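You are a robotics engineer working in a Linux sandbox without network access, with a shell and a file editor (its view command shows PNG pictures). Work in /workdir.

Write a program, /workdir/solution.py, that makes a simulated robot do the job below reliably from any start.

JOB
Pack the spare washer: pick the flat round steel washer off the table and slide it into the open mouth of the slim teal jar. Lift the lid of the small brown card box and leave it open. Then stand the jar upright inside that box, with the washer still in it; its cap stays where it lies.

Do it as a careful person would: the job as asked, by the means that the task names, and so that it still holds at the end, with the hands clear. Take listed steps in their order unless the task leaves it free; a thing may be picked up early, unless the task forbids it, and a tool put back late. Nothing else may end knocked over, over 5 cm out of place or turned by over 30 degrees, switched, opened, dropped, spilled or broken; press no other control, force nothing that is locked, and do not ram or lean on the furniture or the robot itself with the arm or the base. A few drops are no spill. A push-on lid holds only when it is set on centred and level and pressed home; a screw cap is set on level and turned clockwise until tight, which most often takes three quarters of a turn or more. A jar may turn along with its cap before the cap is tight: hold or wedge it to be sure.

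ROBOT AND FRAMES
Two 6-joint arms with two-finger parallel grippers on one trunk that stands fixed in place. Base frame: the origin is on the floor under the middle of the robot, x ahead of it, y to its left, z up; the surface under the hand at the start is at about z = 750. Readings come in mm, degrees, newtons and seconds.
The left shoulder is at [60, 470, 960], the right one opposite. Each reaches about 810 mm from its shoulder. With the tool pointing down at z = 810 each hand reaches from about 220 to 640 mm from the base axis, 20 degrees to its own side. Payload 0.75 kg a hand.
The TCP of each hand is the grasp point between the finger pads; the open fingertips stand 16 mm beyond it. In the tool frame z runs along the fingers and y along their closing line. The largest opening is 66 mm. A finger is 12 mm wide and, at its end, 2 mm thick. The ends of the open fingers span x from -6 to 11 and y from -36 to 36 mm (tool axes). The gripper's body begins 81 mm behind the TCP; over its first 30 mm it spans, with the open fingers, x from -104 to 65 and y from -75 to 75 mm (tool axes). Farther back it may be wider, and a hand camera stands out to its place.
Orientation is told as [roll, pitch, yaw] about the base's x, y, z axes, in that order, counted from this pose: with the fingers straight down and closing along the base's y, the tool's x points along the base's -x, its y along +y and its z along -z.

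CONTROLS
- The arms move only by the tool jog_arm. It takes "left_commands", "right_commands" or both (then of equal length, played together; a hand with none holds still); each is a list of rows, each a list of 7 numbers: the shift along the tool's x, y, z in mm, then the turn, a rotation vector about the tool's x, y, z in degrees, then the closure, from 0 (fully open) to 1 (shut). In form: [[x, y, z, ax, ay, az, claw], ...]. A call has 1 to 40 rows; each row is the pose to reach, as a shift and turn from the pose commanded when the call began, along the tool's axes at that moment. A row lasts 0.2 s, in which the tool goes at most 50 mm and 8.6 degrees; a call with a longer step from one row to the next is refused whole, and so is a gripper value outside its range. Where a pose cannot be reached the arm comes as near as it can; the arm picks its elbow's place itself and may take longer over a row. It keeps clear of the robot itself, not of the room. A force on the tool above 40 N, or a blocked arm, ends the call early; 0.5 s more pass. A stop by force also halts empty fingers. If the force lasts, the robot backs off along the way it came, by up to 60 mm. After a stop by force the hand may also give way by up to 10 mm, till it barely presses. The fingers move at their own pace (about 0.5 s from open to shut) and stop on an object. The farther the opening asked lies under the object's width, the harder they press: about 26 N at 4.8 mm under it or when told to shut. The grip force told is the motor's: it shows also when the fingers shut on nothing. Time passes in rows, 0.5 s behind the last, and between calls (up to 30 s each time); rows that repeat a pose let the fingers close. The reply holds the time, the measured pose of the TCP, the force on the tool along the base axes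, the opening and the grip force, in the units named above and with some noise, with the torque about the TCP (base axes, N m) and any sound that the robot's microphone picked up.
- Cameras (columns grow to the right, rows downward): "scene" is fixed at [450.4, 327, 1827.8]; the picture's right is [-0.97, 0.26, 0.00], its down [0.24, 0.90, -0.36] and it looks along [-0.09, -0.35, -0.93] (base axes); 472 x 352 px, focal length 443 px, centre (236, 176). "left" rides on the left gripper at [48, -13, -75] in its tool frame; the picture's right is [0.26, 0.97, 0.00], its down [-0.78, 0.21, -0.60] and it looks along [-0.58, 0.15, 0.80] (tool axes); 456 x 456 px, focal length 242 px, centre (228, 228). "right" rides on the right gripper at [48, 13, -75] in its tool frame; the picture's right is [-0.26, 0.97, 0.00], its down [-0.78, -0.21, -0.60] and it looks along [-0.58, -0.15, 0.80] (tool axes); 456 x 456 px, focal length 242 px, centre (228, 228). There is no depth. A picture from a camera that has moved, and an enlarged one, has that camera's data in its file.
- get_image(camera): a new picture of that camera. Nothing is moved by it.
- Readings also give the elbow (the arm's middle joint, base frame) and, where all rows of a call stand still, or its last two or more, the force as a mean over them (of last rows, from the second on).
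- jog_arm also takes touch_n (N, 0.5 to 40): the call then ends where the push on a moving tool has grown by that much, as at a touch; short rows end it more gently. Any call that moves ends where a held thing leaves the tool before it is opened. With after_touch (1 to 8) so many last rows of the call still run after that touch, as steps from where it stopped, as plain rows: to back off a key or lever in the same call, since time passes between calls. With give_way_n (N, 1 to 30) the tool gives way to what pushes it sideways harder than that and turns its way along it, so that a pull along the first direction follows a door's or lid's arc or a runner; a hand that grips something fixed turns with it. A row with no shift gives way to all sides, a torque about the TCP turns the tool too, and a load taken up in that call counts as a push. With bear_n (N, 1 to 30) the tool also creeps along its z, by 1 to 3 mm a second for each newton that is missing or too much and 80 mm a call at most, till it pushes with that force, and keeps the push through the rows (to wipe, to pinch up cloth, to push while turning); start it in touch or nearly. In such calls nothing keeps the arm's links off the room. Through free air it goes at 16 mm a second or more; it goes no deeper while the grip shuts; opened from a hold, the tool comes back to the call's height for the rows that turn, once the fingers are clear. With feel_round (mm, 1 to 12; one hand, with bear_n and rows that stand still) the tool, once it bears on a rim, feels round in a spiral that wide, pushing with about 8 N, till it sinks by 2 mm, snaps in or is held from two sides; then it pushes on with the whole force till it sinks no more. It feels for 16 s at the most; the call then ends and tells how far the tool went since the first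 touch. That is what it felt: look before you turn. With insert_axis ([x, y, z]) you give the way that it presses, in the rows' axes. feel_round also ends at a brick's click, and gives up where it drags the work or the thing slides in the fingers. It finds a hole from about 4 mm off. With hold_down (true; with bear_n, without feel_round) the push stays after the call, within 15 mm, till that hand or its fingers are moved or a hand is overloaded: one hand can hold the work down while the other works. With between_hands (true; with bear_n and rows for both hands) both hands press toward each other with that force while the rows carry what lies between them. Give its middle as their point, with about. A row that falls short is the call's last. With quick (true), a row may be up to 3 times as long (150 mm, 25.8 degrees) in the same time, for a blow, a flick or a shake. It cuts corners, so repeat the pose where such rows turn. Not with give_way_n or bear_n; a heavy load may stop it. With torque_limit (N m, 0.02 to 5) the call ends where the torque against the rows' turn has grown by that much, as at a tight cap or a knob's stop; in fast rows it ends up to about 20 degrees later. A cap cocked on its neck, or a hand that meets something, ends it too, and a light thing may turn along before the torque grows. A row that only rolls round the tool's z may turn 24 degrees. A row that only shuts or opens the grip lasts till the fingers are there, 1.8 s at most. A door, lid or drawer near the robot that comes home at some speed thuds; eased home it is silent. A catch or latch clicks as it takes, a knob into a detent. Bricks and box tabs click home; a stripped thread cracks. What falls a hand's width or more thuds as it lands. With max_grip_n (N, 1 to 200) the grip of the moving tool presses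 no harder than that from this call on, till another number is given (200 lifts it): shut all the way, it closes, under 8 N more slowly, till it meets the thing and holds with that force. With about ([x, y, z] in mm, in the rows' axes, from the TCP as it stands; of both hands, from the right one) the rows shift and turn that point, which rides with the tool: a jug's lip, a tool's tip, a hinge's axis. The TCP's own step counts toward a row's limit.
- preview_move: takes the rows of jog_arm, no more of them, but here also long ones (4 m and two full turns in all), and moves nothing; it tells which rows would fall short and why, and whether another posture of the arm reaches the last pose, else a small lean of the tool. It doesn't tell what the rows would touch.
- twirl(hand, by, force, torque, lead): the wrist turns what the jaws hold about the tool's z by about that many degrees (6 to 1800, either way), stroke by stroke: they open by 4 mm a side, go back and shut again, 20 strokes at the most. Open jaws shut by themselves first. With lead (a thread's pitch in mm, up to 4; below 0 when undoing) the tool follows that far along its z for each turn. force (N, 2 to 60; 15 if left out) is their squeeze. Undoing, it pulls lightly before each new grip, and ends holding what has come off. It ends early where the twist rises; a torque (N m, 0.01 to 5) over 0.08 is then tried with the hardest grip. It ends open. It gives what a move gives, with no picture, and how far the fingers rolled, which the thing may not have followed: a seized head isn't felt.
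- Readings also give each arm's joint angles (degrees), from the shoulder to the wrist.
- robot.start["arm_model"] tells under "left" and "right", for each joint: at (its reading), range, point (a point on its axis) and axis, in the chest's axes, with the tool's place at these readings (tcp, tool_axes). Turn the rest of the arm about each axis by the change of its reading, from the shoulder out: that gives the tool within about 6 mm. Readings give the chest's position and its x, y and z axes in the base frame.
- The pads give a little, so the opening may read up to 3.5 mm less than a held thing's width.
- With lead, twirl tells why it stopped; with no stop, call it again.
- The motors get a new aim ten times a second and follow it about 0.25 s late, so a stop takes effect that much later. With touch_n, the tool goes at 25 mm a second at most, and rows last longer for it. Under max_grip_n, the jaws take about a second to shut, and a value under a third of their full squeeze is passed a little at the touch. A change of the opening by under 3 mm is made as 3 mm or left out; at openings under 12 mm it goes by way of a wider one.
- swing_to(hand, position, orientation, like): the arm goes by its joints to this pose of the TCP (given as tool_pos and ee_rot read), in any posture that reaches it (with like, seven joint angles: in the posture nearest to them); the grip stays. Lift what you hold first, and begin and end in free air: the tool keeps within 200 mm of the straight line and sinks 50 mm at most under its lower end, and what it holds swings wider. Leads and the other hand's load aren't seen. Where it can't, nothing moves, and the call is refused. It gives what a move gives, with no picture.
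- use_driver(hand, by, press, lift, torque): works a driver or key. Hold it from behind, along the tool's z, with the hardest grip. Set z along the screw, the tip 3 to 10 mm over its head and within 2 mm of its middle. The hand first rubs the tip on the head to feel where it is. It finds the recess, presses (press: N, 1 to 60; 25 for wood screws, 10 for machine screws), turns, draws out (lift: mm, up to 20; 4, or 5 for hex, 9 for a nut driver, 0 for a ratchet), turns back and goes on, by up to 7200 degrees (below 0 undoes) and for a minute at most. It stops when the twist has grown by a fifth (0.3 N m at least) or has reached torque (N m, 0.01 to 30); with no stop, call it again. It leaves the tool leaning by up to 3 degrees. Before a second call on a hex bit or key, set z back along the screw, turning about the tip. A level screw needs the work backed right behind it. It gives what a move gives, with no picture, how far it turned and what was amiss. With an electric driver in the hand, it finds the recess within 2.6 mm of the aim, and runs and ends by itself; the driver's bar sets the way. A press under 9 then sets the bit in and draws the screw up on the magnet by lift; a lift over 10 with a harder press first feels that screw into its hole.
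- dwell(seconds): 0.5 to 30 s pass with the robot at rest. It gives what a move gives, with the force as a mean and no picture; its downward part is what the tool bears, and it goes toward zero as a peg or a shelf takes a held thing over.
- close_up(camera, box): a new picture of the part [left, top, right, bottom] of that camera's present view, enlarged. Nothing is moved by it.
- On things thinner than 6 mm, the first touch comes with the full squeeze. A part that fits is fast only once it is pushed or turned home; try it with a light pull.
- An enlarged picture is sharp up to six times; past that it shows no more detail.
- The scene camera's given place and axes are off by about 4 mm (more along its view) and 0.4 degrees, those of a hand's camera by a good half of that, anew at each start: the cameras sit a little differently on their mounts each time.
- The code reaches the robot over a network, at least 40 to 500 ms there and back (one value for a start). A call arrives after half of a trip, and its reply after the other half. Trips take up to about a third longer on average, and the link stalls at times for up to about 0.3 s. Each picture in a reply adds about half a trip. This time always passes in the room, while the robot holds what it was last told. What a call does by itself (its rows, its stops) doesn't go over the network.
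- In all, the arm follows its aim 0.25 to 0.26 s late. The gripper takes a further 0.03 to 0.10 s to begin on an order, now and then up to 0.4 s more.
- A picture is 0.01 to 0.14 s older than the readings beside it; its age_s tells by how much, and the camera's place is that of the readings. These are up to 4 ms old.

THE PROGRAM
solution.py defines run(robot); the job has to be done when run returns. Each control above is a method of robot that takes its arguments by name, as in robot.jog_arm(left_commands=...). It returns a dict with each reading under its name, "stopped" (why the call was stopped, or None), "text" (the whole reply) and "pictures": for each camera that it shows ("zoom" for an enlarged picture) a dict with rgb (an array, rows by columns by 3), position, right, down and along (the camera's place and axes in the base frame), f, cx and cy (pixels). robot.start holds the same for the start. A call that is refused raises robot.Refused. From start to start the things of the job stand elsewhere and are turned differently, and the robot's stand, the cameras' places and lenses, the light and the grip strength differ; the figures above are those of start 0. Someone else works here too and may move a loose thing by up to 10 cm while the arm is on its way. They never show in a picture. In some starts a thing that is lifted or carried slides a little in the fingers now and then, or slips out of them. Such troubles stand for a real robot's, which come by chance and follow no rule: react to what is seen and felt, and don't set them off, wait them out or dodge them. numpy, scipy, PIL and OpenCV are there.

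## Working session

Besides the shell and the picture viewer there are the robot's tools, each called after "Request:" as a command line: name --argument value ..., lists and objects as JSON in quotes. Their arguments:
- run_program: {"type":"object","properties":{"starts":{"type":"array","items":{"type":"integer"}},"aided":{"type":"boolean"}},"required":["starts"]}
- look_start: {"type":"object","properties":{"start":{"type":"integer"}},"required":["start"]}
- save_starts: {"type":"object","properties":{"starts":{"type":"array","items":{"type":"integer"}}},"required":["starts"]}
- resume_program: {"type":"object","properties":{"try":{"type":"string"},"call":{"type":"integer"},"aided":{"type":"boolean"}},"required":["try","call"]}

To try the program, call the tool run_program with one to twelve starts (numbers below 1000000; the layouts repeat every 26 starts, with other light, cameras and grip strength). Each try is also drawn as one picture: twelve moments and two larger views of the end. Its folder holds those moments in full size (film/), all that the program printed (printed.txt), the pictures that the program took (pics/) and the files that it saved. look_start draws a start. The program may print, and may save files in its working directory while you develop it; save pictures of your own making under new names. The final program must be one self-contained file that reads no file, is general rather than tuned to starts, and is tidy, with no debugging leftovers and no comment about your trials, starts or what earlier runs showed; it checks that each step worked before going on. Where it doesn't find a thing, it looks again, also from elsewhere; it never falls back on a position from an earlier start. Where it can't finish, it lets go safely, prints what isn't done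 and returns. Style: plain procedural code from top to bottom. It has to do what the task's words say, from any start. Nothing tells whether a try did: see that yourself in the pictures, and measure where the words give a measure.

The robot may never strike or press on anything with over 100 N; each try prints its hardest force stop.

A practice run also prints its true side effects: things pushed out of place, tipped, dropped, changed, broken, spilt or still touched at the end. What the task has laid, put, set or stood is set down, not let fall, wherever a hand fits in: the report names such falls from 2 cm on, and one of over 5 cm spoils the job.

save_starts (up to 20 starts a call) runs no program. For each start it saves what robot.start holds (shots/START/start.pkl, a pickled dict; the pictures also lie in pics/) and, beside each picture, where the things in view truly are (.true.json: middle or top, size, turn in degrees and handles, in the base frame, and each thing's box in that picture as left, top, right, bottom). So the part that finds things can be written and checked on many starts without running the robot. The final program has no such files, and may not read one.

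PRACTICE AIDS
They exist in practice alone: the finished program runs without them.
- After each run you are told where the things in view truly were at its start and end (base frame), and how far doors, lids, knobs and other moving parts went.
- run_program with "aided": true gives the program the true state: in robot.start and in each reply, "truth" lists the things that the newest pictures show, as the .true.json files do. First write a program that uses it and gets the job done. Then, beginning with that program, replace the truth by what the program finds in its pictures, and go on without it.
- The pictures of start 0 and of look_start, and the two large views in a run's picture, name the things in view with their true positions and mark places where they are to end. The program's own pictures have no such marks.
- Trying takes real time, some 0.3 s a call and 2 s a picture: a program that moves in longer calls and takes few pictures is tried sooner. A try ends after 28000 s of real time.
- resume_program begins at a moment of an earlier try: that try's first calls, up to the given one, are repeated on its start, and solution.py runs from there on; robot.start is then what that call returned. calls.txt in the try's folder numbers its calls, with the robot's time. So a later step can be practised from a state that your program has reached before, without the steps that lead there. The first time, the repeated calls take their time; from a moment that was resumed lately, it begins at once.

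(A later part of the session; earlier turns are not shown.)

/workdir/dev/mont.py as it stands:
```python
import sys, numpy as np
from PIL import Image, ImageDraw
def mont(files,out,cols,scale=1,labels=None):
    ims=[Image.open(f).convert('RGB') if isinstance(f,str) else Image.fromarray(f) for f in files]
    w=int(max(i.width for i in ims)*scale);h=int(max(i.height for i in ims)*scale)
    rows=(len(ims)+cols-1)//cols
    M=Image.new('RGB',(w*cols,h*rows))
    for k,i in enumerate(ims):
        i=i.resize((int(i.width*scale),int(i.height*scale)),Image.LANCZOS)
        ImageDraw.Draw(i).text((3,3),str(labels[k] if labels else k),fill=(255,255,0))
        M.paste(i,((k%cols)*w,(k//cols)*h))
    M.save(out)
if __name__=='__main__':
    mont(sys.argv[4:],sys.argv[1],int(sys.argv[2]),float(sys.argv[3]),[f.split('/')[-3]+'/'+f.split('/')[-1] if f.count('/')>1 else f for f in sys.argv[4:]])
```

View /workdir/dev/m1.png

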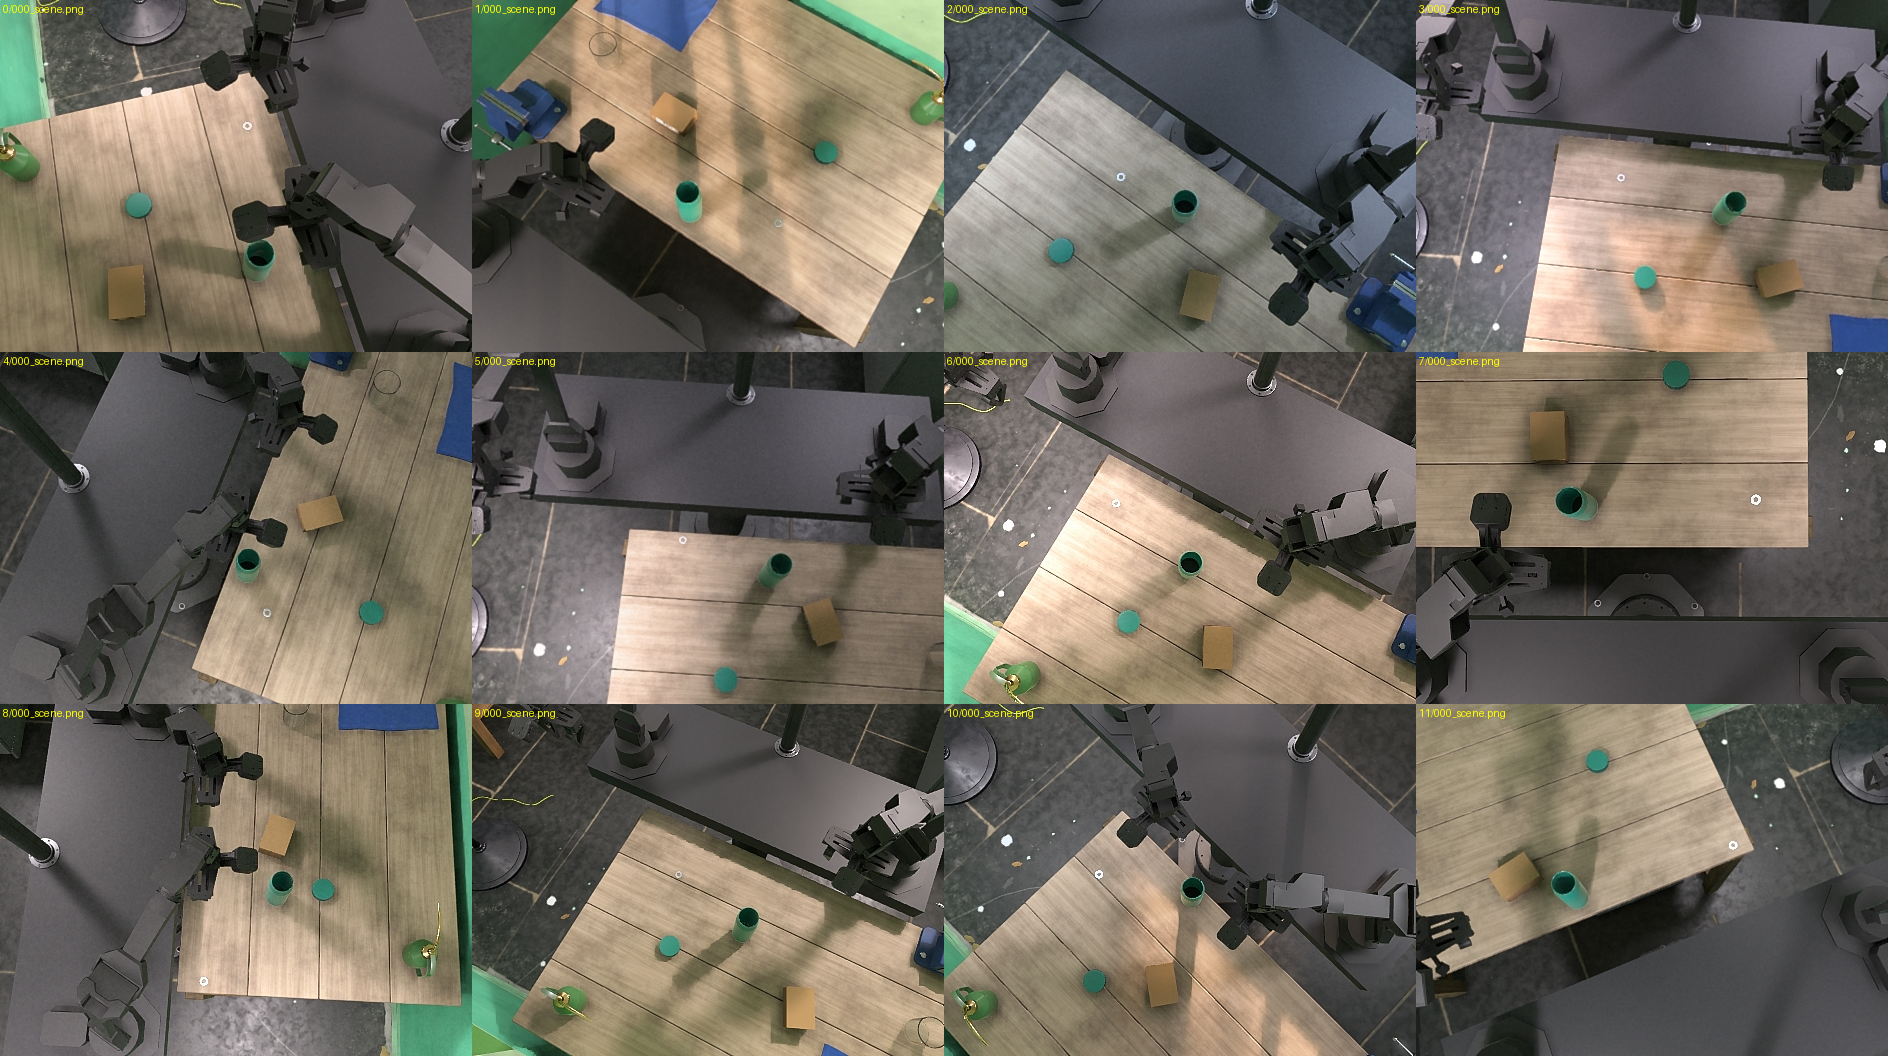

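View /workdir/dev/m2.png

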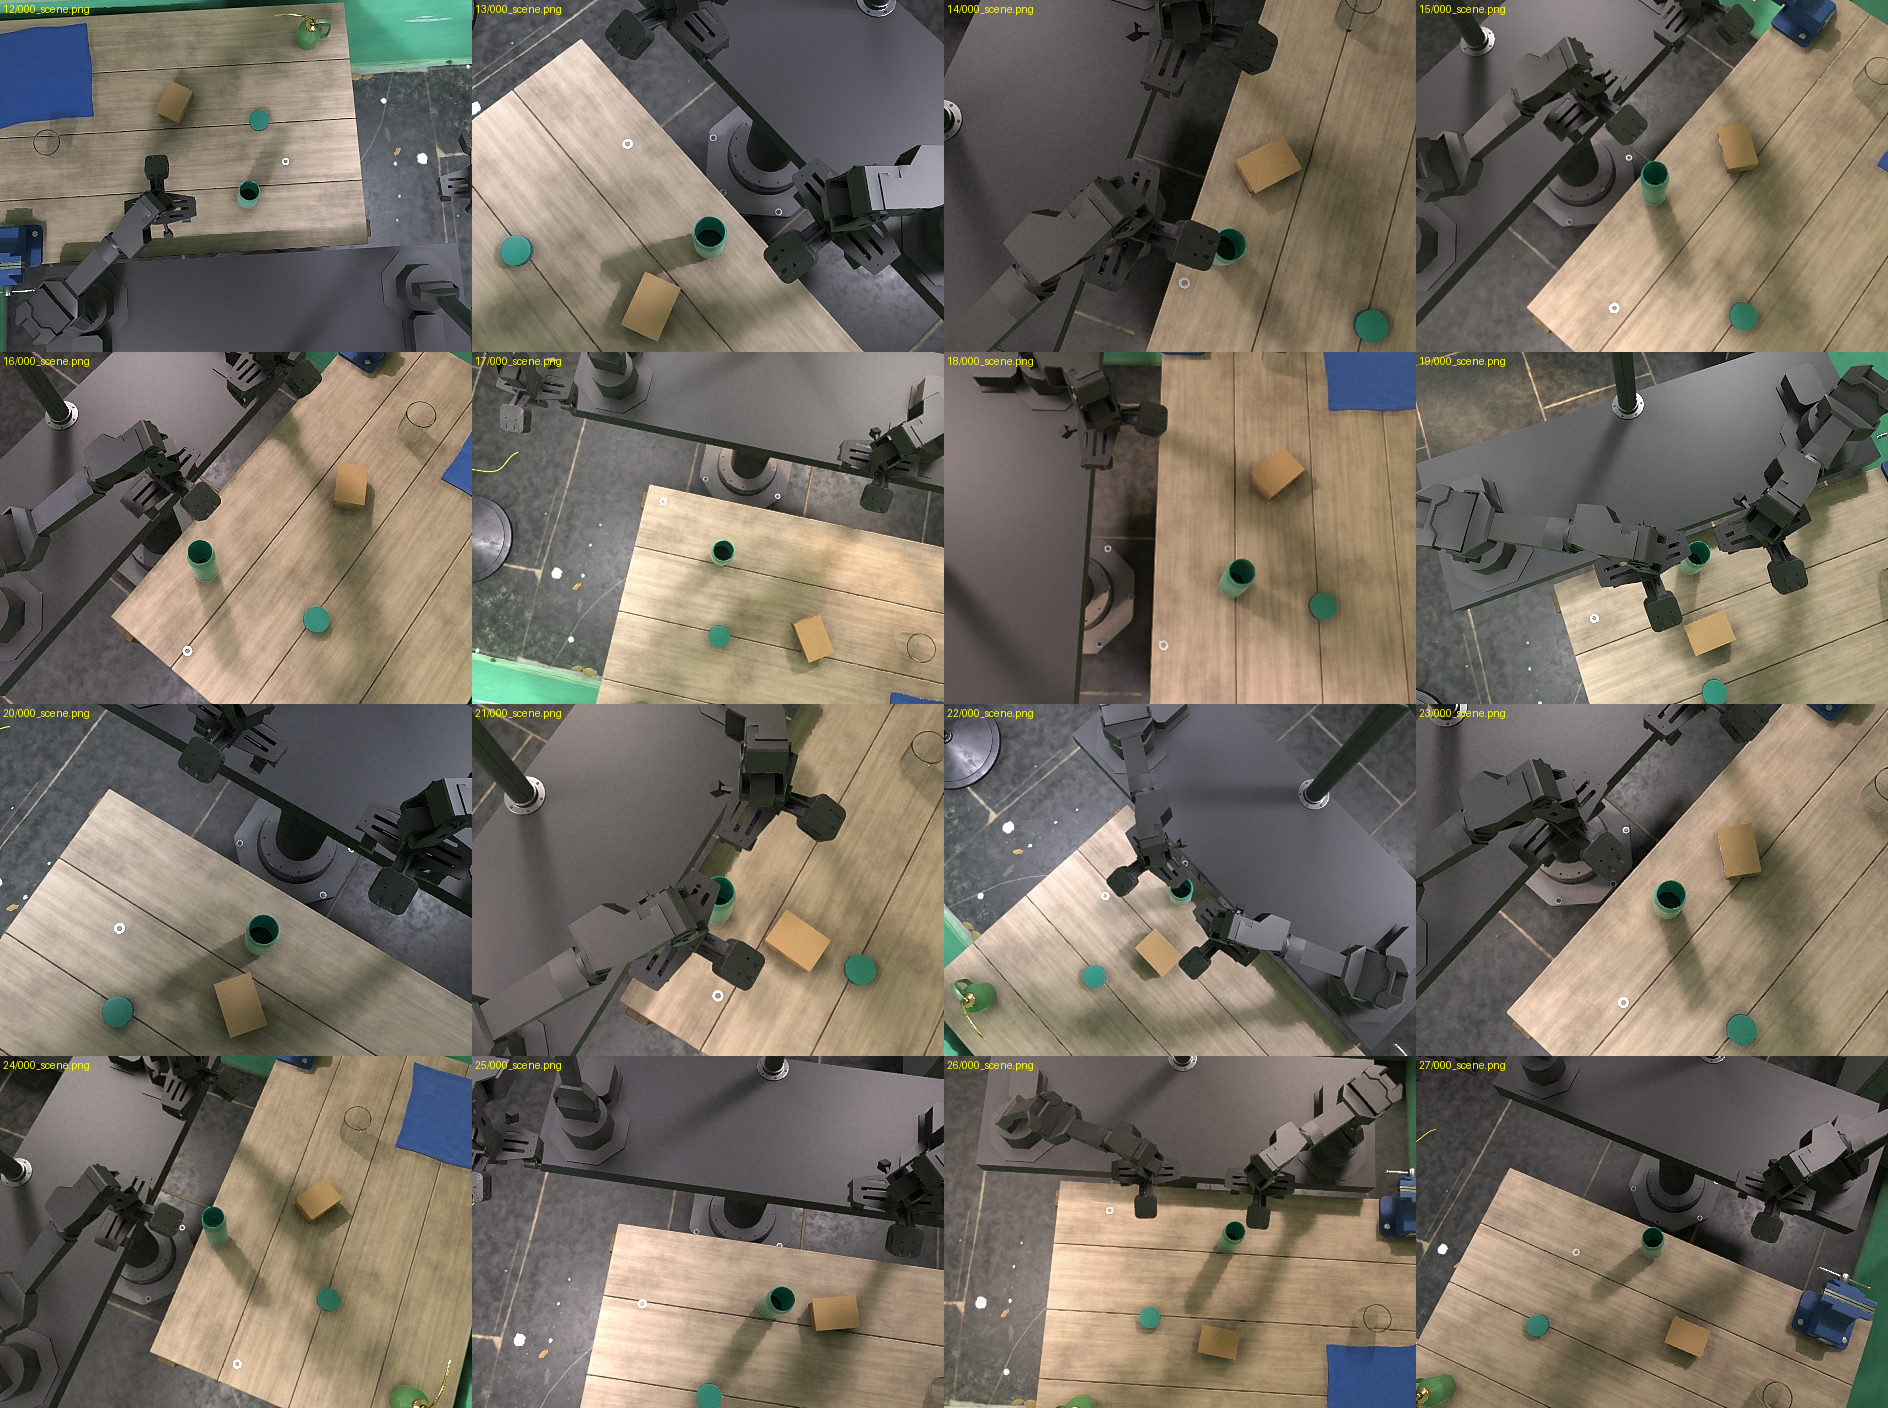

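```bash
cd /workdir; cat > dev/truth.py <<'E'
import pickle, json, numpy as np
def load(s):
    d=pickle.load(open(f'/workdir/shots/{s}/start.pkl','rb'))
    T={}
    for c in ['scene','left','right']:
        for t in json.load(open(f'/workdir/shots/{s}/pics/000_{c}.true.json'))['things']:
            T.setdefault(t['name'],t)
    return d,T
if __name__=='__main__':
  for s in range(26):
    d,T=load(s)
    l=T['bolt box lid'];h=np.array(l['handles'][0]);p=np.array(l['pivot']);v=(h-p)[:2];v/=np.linalg.norm(v)
    c=p[:2]+v*36
    w=T['washer']['centre'][:2];j=T['teal ribbed jar']['centre'][:2]
    SL=np.array([60,470]);SR=np.array([60,-470])
    a=np.degrees(np.arctan2(v[1],v[0])); b=np.degrees(np.arctan2(*(c-SL)[::-1]))
    print(f"{s:2d} w{w} dR={np.linalg.norm(w-SR):.0f} j{j} dL={np.linalg.norm(j-SL):.0f} dR={np.linalg.norm(j-SR):.0f} box{c.round()} dL={np.linalg.norm(c-SL):.0f} dR={np.linalg.norm(c-SR):.0f} front={a:.0f} rel_to_radial={(a-b+180)%360-180:.0f} jar-box={np.linalg.norm(c-j):.0f} w-j={np.linalg.norm(np.array(w)-j):.0f}", [k for k in T if k not in ('washer','teal jar','bolt box lid','teal ribbed jar','spares box','bolt box')])
E
python3 dev/truth.py;  python3 dev/mont.py dev/m1.png 4 1 shots/{0..11}/pics/000_left.png
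```

```text
 0 w[277.0, -200.0] dR=346 j[357.0, 175.0] dL=419 dR=710 box[662. 156.] dL=679 dR=868 front=173 rel_to_radial=-160 jar-box=306 w-j=383 []
 1 w[555.0, -142.0] dR=594 j[450.0, 74.0] dL=556 dR=669 box[655. 269.] dL=628 dR=949 front=-179 rel_to_radial=-160 jar-box=283 w-j=240 []
 2 w[400.0, -43.0] dR=546 j[377.0, 153.0] dL=448 dR=699 box[528. 314.] dL=493 dR=913 front=-69 rel_to_radial=-50 jar-box=221 w-j=197 []
 3 w[310.0, -155.0] dR=402 j[394.0, 164.0] dL=453 dR=717 box[568. 328.] dL=528 dR=946 front=-159 rel_to_radial=-144 jar-box=240 w-j=330 []
 4 w[431.0, -151.0] dR=489 j[338.0, -63.0] dL=601 dR=493 box[474. 165.] dL=514 dR=758 front=-54 rel_to_radial=-18 jar-box=265 w-j=128 []
 5 w[263.0, -149.0] dR=380 j[361.0, 114.0] dL=466 dR=657 box[481. 262.] dL=469 dR=845 front=-69 rel_to_radial=-43 jar-box=191 w-j=281 []
 6 w[316.0, -213.0] dR=363 j[380.0, 78.0] dL=506 dR=635 box[538. 251.] dL=526 dR=865 front=116 rel_to_radial=141 jar-box=235 w-j=298 []
 7 w[452.0, -290.0] dR=431 j[434.0, 119.0] dL=513 dR=698 box[597. 195.] dL=603 dR=855 front=91 rel_to_radial=119 jar-box=180 w-j=409 []
 8 w[264.0, -332.0] dR=246 j[463.0, -74.0] dL=677 dR=565 box[454. 103.] dL=539 dR=695 front=-17 rel_to_radial=26 jar-box=177 w-j=326 []
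 9 w[373.0, -139.0] dR=456 j[459.0, 135.0] dL=521 dR=725 box[595. 370.] dL=544 dR=996 front=112 rel_to_radial=122 jar-box=272 w-j=287 []
10 w[476.0, -170.0] dR=513 j[327.0, 74.0] dL=478 dR=606 box[569. 192.] dL=580 dR=835 front=144 rel_to_radial=173 jar-box=269 w-j=286 []
11 w[371.0, -264.0] dR=373 j[395.0, 193.0] dL=435 dR=743 box[500. 323.] dL=464 dR=907 front=13 rel_to_radial=31 jar-box=167 w-j=458 []
12 w[464.0, -126.0] dR=531 j[353.0, 2.0] dL=552 dR=556 box[666. 212.] dL=659 dR=912 front=62 rel_to_radial=85 jar-box=377 w-j=169 []
13 w[422.0, -133.0] dR=495 j[431.0, 158.0] dL=485 dR=729 box[605. 175.] dL=620 dR=844 front=115 rel_to_radial=143 jar-box=175 w-j=291 []
14 w[368.0, -142.0] dR=450 j[418.0, -55.0] dL=635 dR=548 box[452. 145.] dL=509 dR=730 front=-43 rel_to_radial=-4 jar-box=203 w-j=100 []
15 w[502.0, -281.0] dR=481 j[396.0, -4.0] dL=581 dR=575 box[488. 223.] dL=494 dR=815 front=-129 rel_to_radial=-99 jar-box=245 w-j=297 []
16 w[446.0, -258.0] dR=440 j[352.0, -74.0] dL=617 dR=492 box[517. 342.] dL=475 dR=932 front=-152 rel_to_radial=-136 jar-box=448 w-j=207 []
17 w[384.0, -260.0] dR=386 j[511.0, -45.0] dL=685 dR=620 box[695. 265.] dL=667 dR=972 front=122 rel_to_radial=140 jar-box=361 w-j=250 []
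18 w[366.0, -199.0] dR=409 j[531.0, -50.0] dL=702 dR=631 box[646. 230.] dL=633 dR=913 front=131 rel_to_radial=154 jar-box=303 w-j=222 []
19 w[315.0, -285.0] dR=315 j[265.0, 14.0] dL=500 dR=526 box[457. -10.] dL=623 dR=608 front=-179 rel_to_radial=-128 jar-box=193 w-j=303 []
20 w[602.0, -201.0] dR=605 j[462.0, 78.0] dL=561 dR=680 box[603. 111.] dL=651 dR=795 front=140 rel_to_radial=174 jar-box=145 w-j=312 []
21 w[366.0, -150.0] dR=443 j[271.0, 8.0] dL=508 dR=522 box[452.  27.] dL=591 dR=633 front=84 rel_to_radial=133 jar-box=182 w-j=184 []
22 w[423.0, -203.0] dR=451 j[258.0, -54.0] dL=560 dR=461 box[421.  26.] dL=572 dR=614 front=-179 rel_to_radial=-128 jar-box=182 w-j=222 []
23 w[519.0, -227.0] dR=519 j[450.0, 0.0] dL=611 dR=611 box[493. 196.] dL=513 dR=795 front=-129 rel_to_radial=-97 jar-box=201 w-j=237 []
24 w[575.0, -256.0] dR=558 j[387.0, 57.0] dL=527 dR=620 box[628. 257.] dL=607 dR=922 front=147 rel_to_radial=167 jar-box=313 w-j=365 []
25 w[497.0, -258.0] dR=486 j[454.0, 78.0] dL=556 dR=675 box[455. 239.] dL=457 dR=812 front=-167 rel_to_radial=-137 jar-box=161 w-j=339 []
```

View /workdir/dev/m1.png

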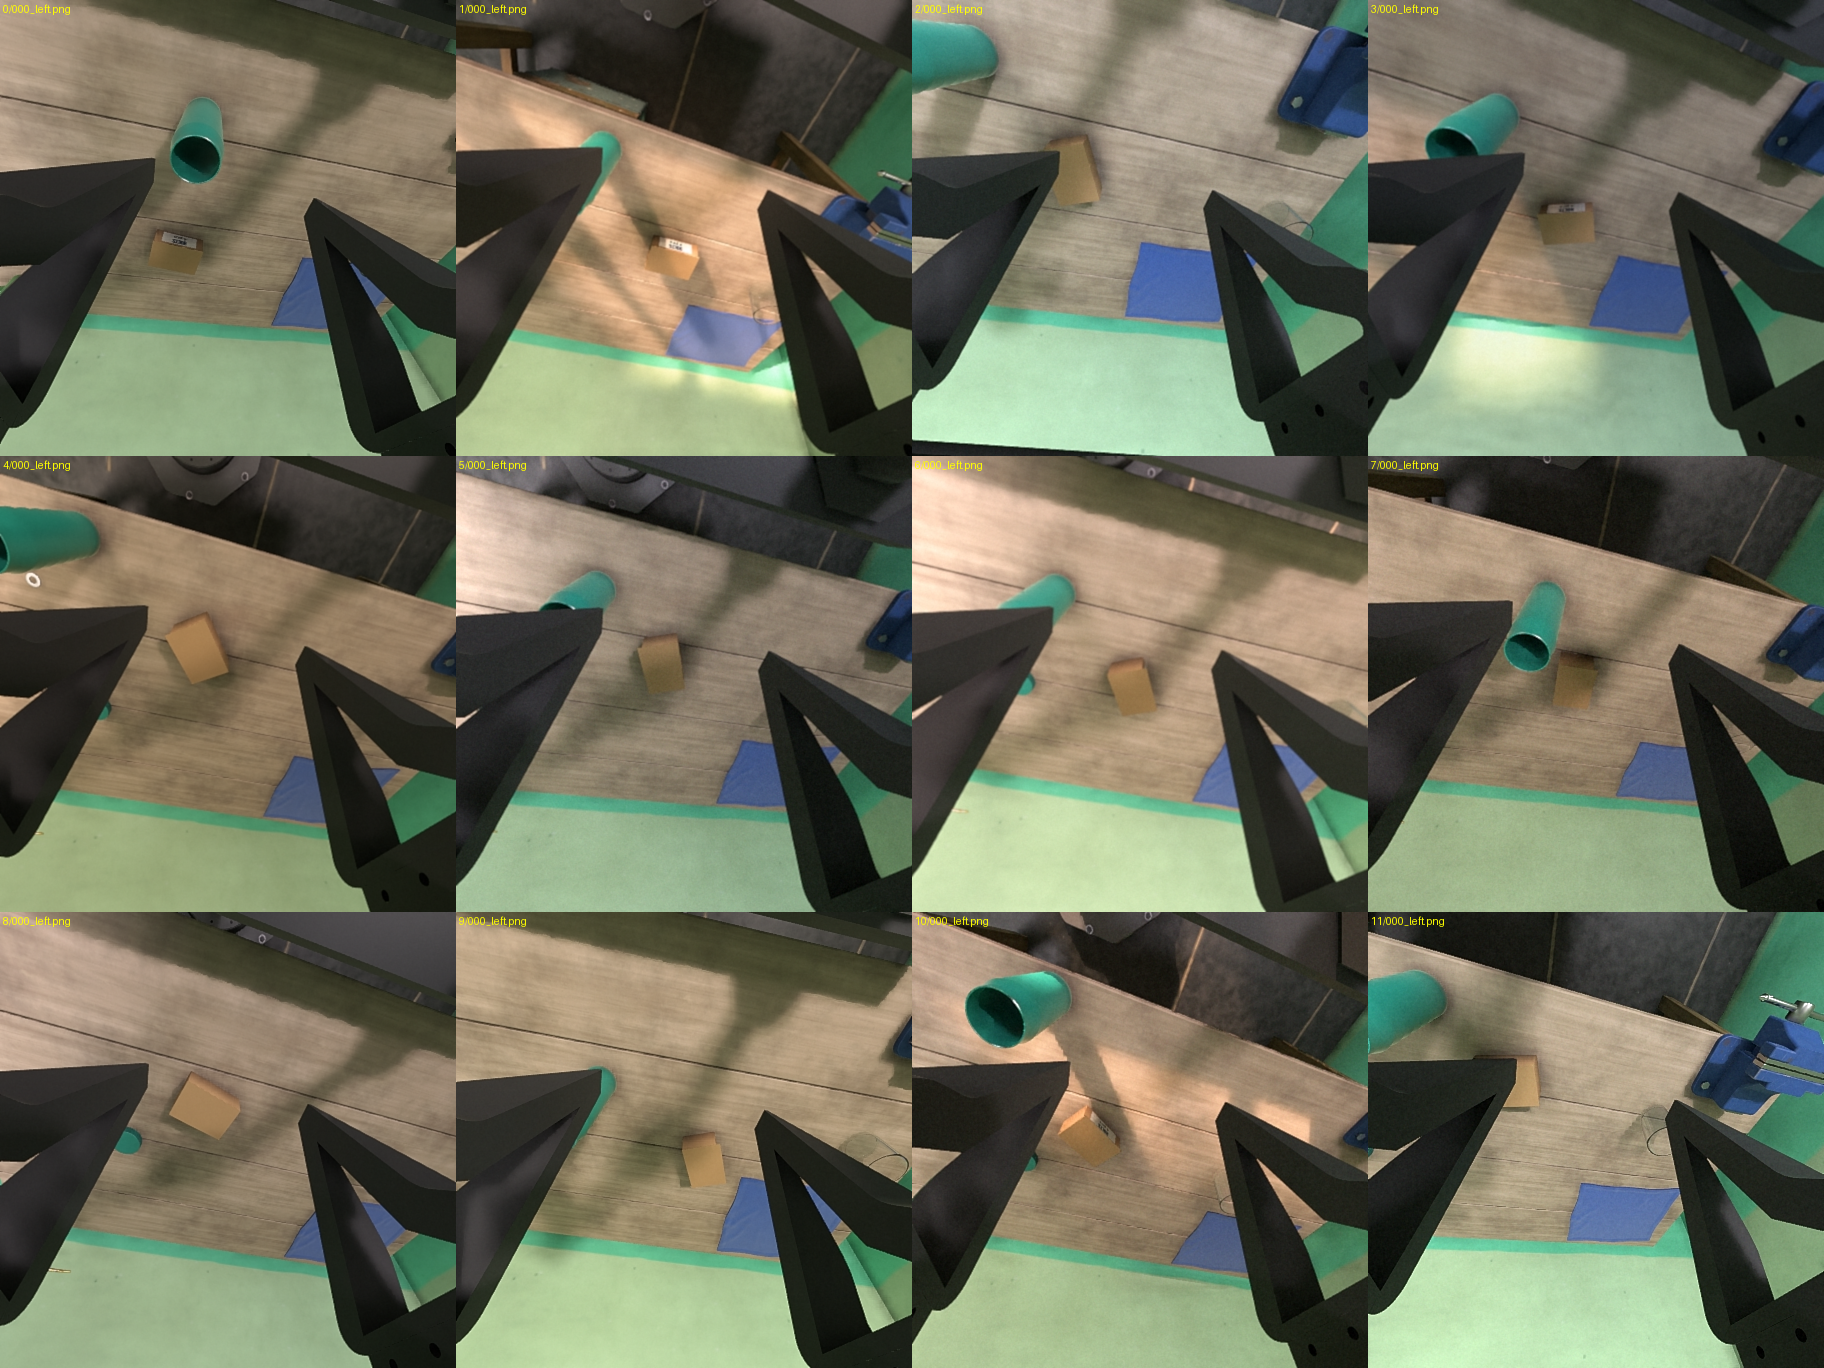

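```bash
cd /workdir; cat > dev/lib0.py <<'E'
import pickle
import numpy as np
from scipy.spatial.transform import Rotation as Rot
np.set_printoptions(precision=1, suppress=True, linewidth=200)
R0 = np.diag([-1.0, 1.0, -1.0])
S = {}
LOG = []
def rot_of(rpy): return Rot.from_euler('xyz', rpy, degrees=True).as_matrix() @ R0
def rpy_of(R): return Rot.from_matrix(R @ R0).as_euler('xyz', degrees=True)
def pose(h): return np.array(S['r'][h+'_tool_pos'], float), rot_of(S['r'][h+'_ee_rot'])
def keep(tag, r):
    if 'left_tool_pos' in r: S['r'] = r
    LOG.append((tag, r)); return r
def show(h, tag=''):
    r = S['r']
    print(tag, r['time_s'], r[h+'_tool_pos'], r[h+'_ee_rot'], 'F', r[h+'_contact_force'], 'T', r[h+'_wrist_torque'], 'o', r[h+'_opening'], r[h+'_grip_force'], 'q', r[h+'_joint angles'], r['stopped'], list(r.get('pictures', {})))
def go(robot, h, p, R, claw=0.0, step=30, hold=1, **kw):
    p0, Ra = pose(h)
    d = Ra.T @ (np.array(p, float) - p0); w = Rot.from_matrix(Ra.T @ R).as_rotvec(degrees=True)
    n = int(min(38, max(1, np.ceil(np.linalg.norm(d)/step), np.ceil(np.linalg.norm(w)/7))))
    rows = [[*map(float, d*k/n), *map(float, w*k/n), claw] for k in list(range(1, n+1))+[n]*hold]
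    return keep('go', robot.jog_arm(**{h+'_commands': rows}, **kw))
def project(c, P):
    v = np.asarray(P, float) - c['position']
    return np.stack([c['cx'] + c['f']*(v@c['right'])/(v@c['along']), c['cy'] + c['f']*(v@c['down'])/(v@c['along'])], -1)
def dump(): pickle.dump(LOG, open('log.pkl', 'wb'))
E
cat dev/lib0.py > solution.py; cat >> solution.py <<'E'
def run(robot):
    keep('start', robot.start)
    T = {t['name']: t for t in robot.start['truth']}
    print(robot.start['truth'])
    sc = robot.start['pictures']['scene']
    for n in ['washer', 'teal ribbed jar', 'bolt box lid']:
        u = project(sc, T[n]['centre'])
        r = keep('zoom', robot.close_up(camera='scene', box=[int(u[0]-39), int(u[1]-39), int(u[0]+39), int(u[1]+39)]))
        print({k: v for k, v in r.items() if k not in ('pictures', 'truth')}, {k: (v.shape if k == 'rgb' else v) for k, v in r['pictures']['zoom'].items()})
    b = np.array(T['bolt box lid']['centre'])
    h = 'left'
    for p, rpy in [((b[0]-60, b[1]+30, 1050), (0, -10, -10)), ((b[0]-60, b[1]+30, 900), (0, -10, -10)), ((b[0]-90, b[1]+10, 830), (0, -20, 0)), ((b[0]-70, b[1]+110, 820), (0, -20, -60))]:
        for k in range(2):
            r = go(robot, h, p, rot_of(rpy)); print('want', p, rpy); show(h)
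        r = keep('img', robot.get_image(camera=h))
        r = keep('img', robot.get_image(camera='scene'))
    print(S['r']['text'])
    dump()
E
```

```text
(no output)
```

Request:
run_program --starts '[1]' --aided true

```text
start 1: the program ran to its end; ended at 16 s after 19 calls; force stops 0; side effects: none; picture: runs/003_start1/film.png
truly, at the start (base frame, mm): washer middle [555.0, -142.0, 751.0], turned 112.0 degrees; bolt box lid middle [651.0, 269.0, 801.0], turned to -0.0 degrees (shut 0.0, open 130.0); teal ribbed jar middle [450.0, 74.0, 847.0], turned -41.0 degrees
truly, at the end (base frame, mm): washer middle [555.0, -142.0, 751.0], turned 112.0 degrees; bolt box lid middle [651.0, 269.0, 801.0], turned to -0.0 degrees (shut 0.0, open 130.0); teal ribbed jar middle [450.0, 74.0, 847.0], turned -41.0 degrees; bolt box middle [655.0, 269.0, 775.0], turned -89.0 degrees; tumbler middle [700.0, 546.0, 796.0], turned -90.0 degrees; vice jaw middle [390.0, 630.0, 820.0], slid to 0.0 (shut 0.0, open 80.0); vice screw bar middle [315.0, 630.0, 796.0], turned to 0.0 degrees (shut 0.0, open 200.0)
truly, parts that move: bolt box lid turns from 0 (shut) to 130 (open) degrees: -0 at the start, -0 to -0 on the way, -0 at the end; vice jaw slides from 0 (shut) to 80 (open) mm: 0 at the start, 0 to 0 on the way, 0 at the end; vice screw bar turns from 0 (shut) to 200 (open) degrees: 0 at the start, 0 to 0 on the way, 0 at the end
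, 'rgb': (352, 472, 3)}
want (np.float64(591.0), np.float64(299.0), 1050) (0, -10, -10)
 3.6 [590.6, 297.9, 1051.2] [-0.4, -9.8, -10.0] F [-26.5, 7.5, -11.6] T [0.04, -0.23, 0.05] o 65.9 0.0 q [18.3, 40.7, 0.0, 29.9, -1.0, 99.7, 7.9] None []
want (np.float64(591.0), np.float64(299.0), 1050) (0, -10, -10)
 4.7 [590.9, 299.1, 1050.9] [-0.1, -9.9, -10.1] F [-8.5, 2.3, -0.1] T [-0.02, 0.35, 0.01] o 65.9 0.0 q [18.3, 40.7, 0.0, 30.0, -1.3, 99.5, 7.8] None []
want (np.float64(591.0), np.float64(299.0), 900) (0, -10, -10)
 7.2 [592.5, 299.5, 899.7] [-0.2, -10.1, -9.9] F [6.8, -2.7, 5.9] T [0.05, 0.37, -0.01] o 65.9 0.1 q [18.2, 37.9, 0.0, 64.4, -1.4, 67.8, 8.7] None []
want (np.float64(591.0), np.float64(299.0), 900) (0, -10, -10)
 8.2 [591.6, 299.8, 898.6] [-0.1, -9.9, -9.8] F [8.6, -2.7, 3.5] T [0.02, 0.36, 0.01] o 65.9 0.1 q [18.2, 37.9, 0.0, 64.6, -1.4, 67.7, 8.8] None []
want (np.float64(561.0), np.float64(279.0), 830) (0, -20, 0)
 10.1 [558.6, 280.9, 813.9] [0.9, -18.8, -0.1] F [17.8, -7.1, -4.7] T [0.11, 0.34, 0.08] o 65.9 0.1 q [23.9, 36.0, 0.0, 87.4, -12.9, 40.5, 32.5] None []
want (np.float64(561.0), np.float64(279.0), 830) (0, -20, 0)
 11.1 [561.9, 278.4, 829.9] [0.1, -20.2, -0.2] F [15.9, -6.3, -6.1] T [-0.11, -0.31, -0.08] o 65.9 0.1 q [23.9, 34.2, 0.0, 87.4, -12.4, 40.5, 31.8] None []
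want (np.float64(581.0), np.float64(379.0), 820) (0, -20, -60)
 14.2 [580.1, 376.2, 836.0] [0.7, -21.3, -60.4] F [-11.9, -1.3, 1.3] T [0.12, -0.24, 0.05] o 65.9 0.1 q [3.8, 35.4, 0.0, 84.2, 22.8, 50.0, -69.7] None []
want (np.float64(581.0), np.float64(379.0), 820) (0, -20, -60)
 15.2 [580.7, 378.5, 820.5] [-0.3, -20.2, -60.2] F [-11.6, 0.0, 2.8] T [-0.14, 0.19, -0.04] o 65.9 0.0 q [3.6, 37.6, 0.0, 83.1, 22.2, 50.2, -69.6] None []
time_s: 15.2
left_tool_pos: [580.7, 378.5, 820.5]
left_ee_rot: [-0.3, -20.2, -60.2]
left_contact_force: [-11.6, 0.0, 2.8]
left_wrist_torque: [-0.14, 0.19, -0.04]
left_opening: 65.9
left_grip_force: 0.0
left_joint angles: [3.6, 37.6, 0.0, 83.1, 22.2, 50.2, -69.6]
left_elbow: [290.0, 454.9, 1161.0]
right_tool_pos: [300.4, -469.8, 1157.3]
right_ee_rot: [-0.1, 0.5, 0.0]
right_contact_force: [-2.8, -1.4, -2.0]
right_wrist_torque: [0.08, 0.02, 0.04]
right_opening: 65.9
right_grip_force: 0.0
right_joint angles: [0.1, -19.3, 0.0, 90.9, -0.1, 108.8, 0.1]
right_elbow: [17.0, -469.9, 1263.1]
left joints allow a turn about the tool's z of: [100.0, -240.0]
chest position: [-0.1, -0.0, 959.9]
chest axes: [[1.0, 0.0, 0.0], [0.0, 1.0, 0.0], [0.0, 0.0, 1.0]]
```

```bash
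cd /workdir; ls runs/003_start1 runs/003_start1/*/; cat runs/003_start1/calls.txt; head -c 2500 runs/003_start1/printed.txt; cd runs/003_start1/pics; python3 /workdir/dev/mont.py /workdir/dev/m1.png 4 1 *zoom.png *left.png
```

```text
runs/003_start1:
calls.txt
film
film.png
log.pkl
pics
printed.txt
solution.py

runs/003_start1/film/:
00_0s.png
01_0s.png
02_5s.png
03_5s.png
04_9s.png
05_9s.png
06_11s.png
07_11s.png
08_16s.png
09_16s.png
10_16s.png
11_16s.png

runs/003_start1/pics/:
000_left.json
000_left.png
000_right.json
000_right.png
000_scene.json
000_scene.png
001_zoom.json
001_zoom.png
002_zoom.json
002_zoom.png
003_zoom.json
003_zoom.png
006_left.json
006_left.png
007_scene.json
007_scene.png
010_left.json
010_left.png
011_scene.json
011_scene.png
014_left.json
014_left.png
015_scene.json
015_scene.png
018_left.json
018_left.png
019_scene.json
019_scene.png
1 0.1 s close_up
2 0.3 s close_up
3 0.5 s close_up
4 3.6 s jog_arm
5 4.7 s jog_arm
6 4.8 s get_image
7 5.0 s get_image
8 7.2 s jog_arm
9 8.2 s jog_arm
10 8.3 s get_image
11 8.6 s get_image
12 10.1 s jog_arm
13 11.1 s jog_arm
14 11.3 s get_image
15 11.5 s get_image
16 14.2 s jog_arm
17 15.2 s jog_arm
18 15.4 s get_image
19 15.6 s get_image
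[{'name': 'washer', 'centre': [555.0, -142.0, 751.0], 'size': [24.0, 24.0, 3.0], 'yaw': 112.0, 'tilt': 0, 'foot_top_z': [750.0, 753.0]}, {'name': 'bolt box lid', 'centre': [651.0, 269.0, 801.0], 'handles': [[614.0, 268.0, 801.0]], 'moves': 'turns', 'axis': [-0.02, 1.0, 0.0], 'pivot': [691.0, 270.0, 800.0], 'now': -0.0, 'shut_open': [0.0, 130.0]}, {'name': 'teal ribbed jar', 'centre': [450.0, 74.0, 847.0], 'size': [64.0, 64.0, 195.0], 'yaw': -41.0, 'tilt': 0, 'foot_top_z': [750.0, 945.0]}]
{'stopped': None, 'text': '4.51 times; it has an f, cx and cy of its own', '4.51 times; it has an f, cx and cy of its own': ''} {'position': array([ 245.7, -120. , 1942.6]), 'right': array([ 0.6, -0.8,  0. ]), 'down': array([-0.8, -0.5, -0.3]), 'along': array([ 0.3,  0.2, -0.9]), 'f': 2004.5, 'cx': -75.4, 'cy': -54.2, 'age_s': 0.046, 'rgb': (352, 472, 3)}
{'stopped': None, 'text': '4.51 times; it has an f, cx and cy of its own', '4.51 times; it has an f, cx and cy of its own': ''} {'position': array([ 245.7, -120. , 1942.6]), 'right': array([ 0.6, -0.8,  0. ]), 'down': array([-0.8, -0.5, -0.3]), 'along': array([ 0.3,  0.2, -0.9]), 'f': 2004.5, 'cx': 321.7, 'cy': 36.1, 'age_s': 0.023, 'rgb': (352, 472, 3)}
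{'stopped': None, 'text': '4.51 times; it has an f, cx and cy of its own', '4.51 times; it has an f, cx and cy of its own': ''} {'position': array([ 245.7, -120. , 1942.6]), 'right': array([ 0.6, -0.8,  0. ]), 'down': array([-0.8, -0.5, -0.3]), 'along': array([ 0.3,  0.2, -0.9]), 'f': 2004.5, 'cx': 393.9, 'cy': 446.8, 'age_s': 0.034, 'rgb': (352, 472, 3)}
want (np.float64(591.0), np.float64(299.0), 1050) (0, -10, -10)
 3.6 [590.6, 297.9, 1051.2] [-0.4, -9.8, -10.0] F [-26.5, 7.5, -11.6] T [0.04, -0.23, 0.05] o 65.9 0.0 q [18.3, 40.7, 0.0, 29.9, -1.0, 99.7, 7.9] None []
want (np.float64(591.0), np.float64(299.0), 1050) (0, -10, -10)
 4.7 [590.9, 299.1, 1050.9] [-0.1, -9.9, -10.1] F [-8.5, 2.3, -0.1] T [-0.02, 0.35, 0.01] o 65.9 0.0 q [18.3, 40.7, 0.0, 30.0, -1.3, 99.5, 7.8] None []
want (np.float64(591.0), np.float64(299.0), 900) (0, -10, -10)
 7.2 [592.5, 299.5, 899.7] [-0.2, -10.1, -9.9] F [6.8, -2.7, 5.9] T [0.05, 0.37, -0.01] o 65.9 0.1 q [18.2, 37.9, 0.0, 64.4, -1.4, 67.8, 8.7] None []
want (np.float64(591.0), np.float64(299.0), 900) (0, -10, -10)
 8.2 [591.6, 299.8, 898.6] [-0.1, -9.9, -9.8] F [8.6, -2.7, 3.5] T [0.02, 0.36, 0.01] o 65.9 0.1 q [18.2, 37.9, 0.0, 64.6, -1.4, 67.7, 8.8] None []
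want (np.float64(561.0), np.float64(279.0), 830) (0, -20, 0)
 10.1 [558.6, 
```

View /workdir/dev/m1.png

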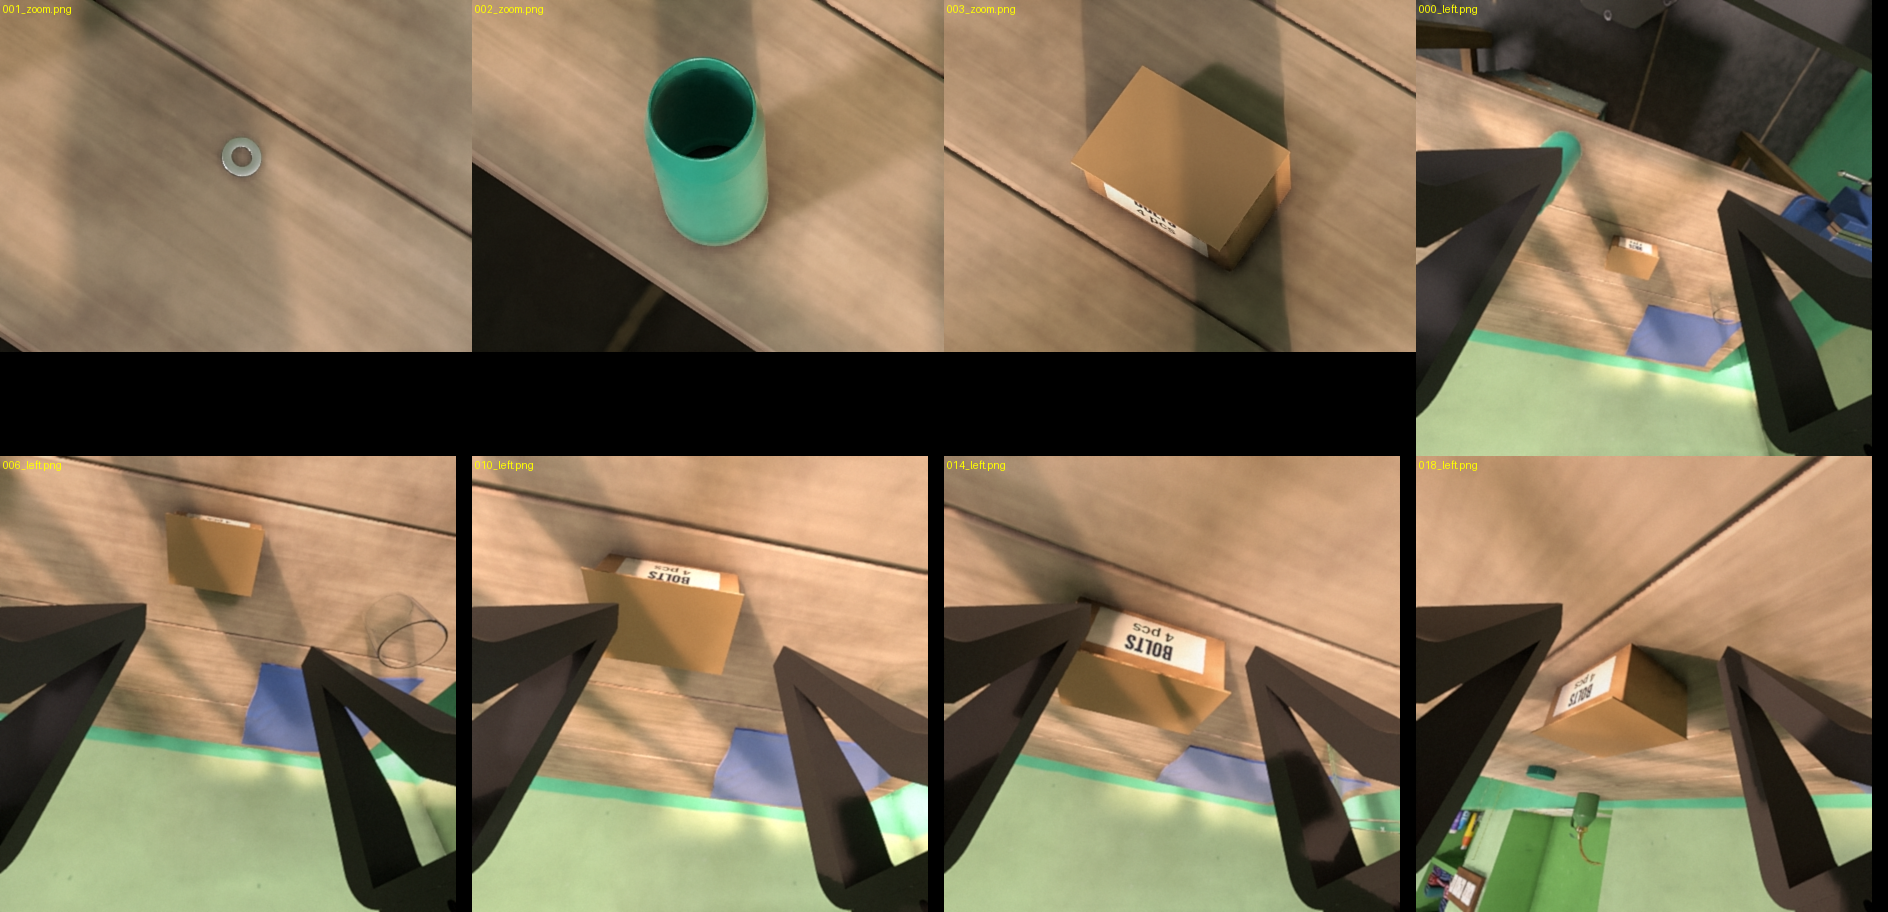

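```bash
cd /workdir; cat > dev/kin.py <<'E'
import numpy as np
from scipy.spatial.transform import Rotation as Rot
def rodr(a, t):
    a=np.asarray(a,float); n=np.linalg.norm(a)
    if n<1e-6: return np.eye(3)
    return Rot.from_rotvec(a/n*np.radians(t)).as_matrix()
def fk(m, q, chest=np.array([0,0,960.])):
    R=np.eye(3); t=np.zeros(3); pts=[];axs=[]
    for i in range(7):
        p=np.array(m['point'][i]); Ri=rodr(m['axis'][i], q[i]-m['at'][i])
        pts.append(R@p+t+chest); axs.append(R@np.array(m['axis'][i]))
        t=t+R@(p-Ri@p); R=R@Ri
    return R@np.array(m['tcp'])+t+chest, R@np.array(m['tool_axes']).T, np.array(pts), np.array(axs)
if __name__=='__main__':
    import pickle
    np.set_printoptions(precision=2, suppress=True, linewidth=200)
    for s in (0,1,2):
      d=pickle.load(open(f'shots/{s}/start.pkl','rb'))
      for h in ('left','right'):
        m=d['arm_model'][h]
        p,R,pts,axs=fk(m,np.zeros(7))
        print(h,p,R.T.tolist() if 0 else R.T.ravel()); print(pts.ravel()); print(axs.ravel())
    L=pickle.load(open('runs/003_start1/log.pkl','rb'))
    m=L[0][1]['arm_model']['left']
    for t,r in L:
        if t=='go': print(fk(m,r['left_joint angles'])[0]-r['left_tool_pos'])
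    print(L[6][1].keys(), L[6][1]['text'])
E
python3 dev/kin.py
```

```text
left [ 119.4   470.01 1759.78] [ 1. -0.  0.  0.  1.  0. -0. -0.  1.]
[  60.    470.    911.9    60.    470.    960.     60.    470.    960.    119.56  470.02 1259.98  119.57  470.02 1459.98  119.52  469.98 1559.96  119.51  469.95 1664.77]
[ 0.  0. -1. -0.  1.  0.  0.  0.  0. -0.  1.  0. -0.  0. -1. -0.  1.  0. -0.  0. -1.]
right [ 119.55 -470.01 1759.72] [ 1.  0.  0. -0.  1. -0. -0.  0.  1.]
[  60.   -470.    912.     60.   -470.    960.     60.   -470.    960.    119.56 -470.04 1260.02  119.53 -470.   1459.94  119.56 -469.98 1560.    119.61 -470.02 1664.71]
[ 0.  0.  1.  0.  1.  0.  0.  0.  0.  0.  1.  0. -0. -0.  1.  0.  1. -0. -0.  0.  1.]
left [ 119.46  470.02 1759.83] [ 1. -0.  0.  0.  1.  0. -0. -0.  1.]
[  60.    470.    911.9    60.    470.    960.     60.    470.    960.    119.55  470.01 1260.03  119.6   469.98 1460.    119.52  470.03 1560.01  119.51  470.04 1664.82]
[ 0.  0. -1.  0.  1.  0.  0.  0.  0.  0.  1. -0.  0. -0. -1.  0.  1.  0. -0.  0. -1.]
right [ 119.42 -470.   1759.67] [ 1.  0.  0. -0.  1. -0. -0.  0.  1.]
[  60.   -470.    912.     60.   -470.    960.     60.   -470.    960.    119.53 -470.   1259.96  119.51 -470.06 1460.01  119.53 -469.98 1559.97  119.48 -469.99 1664.67]
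[ 0.  0.  1.  0.  1.  0.  0.  0.  0.  0.  1. -0.  0.  0.  1.  0.  1.  0.  0.  0.  1.]
left [ 119.43  470.03 1759.72] [ 1. -0.  0.  0.  1. -0. -0.  0.  1.]
[  60.    470.    911.9    60.    470.    960.     60.    470.    960.    119.53  469.95 1259.97  119.47  470.02 1459.99  119.5   469.96 1560.01  119.53  470.03 1664.72]
[ 0.  0. -1.  0.  1.  0.  0.  0.  0.  0.  1. -0.  0. -0. -1.  0.  1. -0.  0. -0. -1.]
right [ 119.57 -470.01 1759.85] [ 1.  0.  0. -0.  1. -0. -0. -0.  1.]
[  60.   -470.    912.     60.   -470.    960.     60.   -470.    960.    119.57 -469.99 1260.01  119.59 -469.99 1459.96  119.58 -469.99 1560.05  119.64 -470.01 1664.85]
[ 0.  0.  1.  0.  1.  0.  0.  0.  0.  0.  1.  0.  0. -0.  1.  0.  1. -0.  0. -0.  1.]
[-0.25  0.33  0.18]
[ 0.26 -0.05  0.06]
[-0.21  0.26 -0.19]
[ 0.15  0.13 -0.17]
[-0.23 -0.05 -0.51]
[-0.13 -0.27  0.07]
[ 0.01 -0.2  -0.22]
[0.25 0.6  0.23]
dict_keys(['stopped', 'text', 'taken', 'truth', 'pictures']) taken
```

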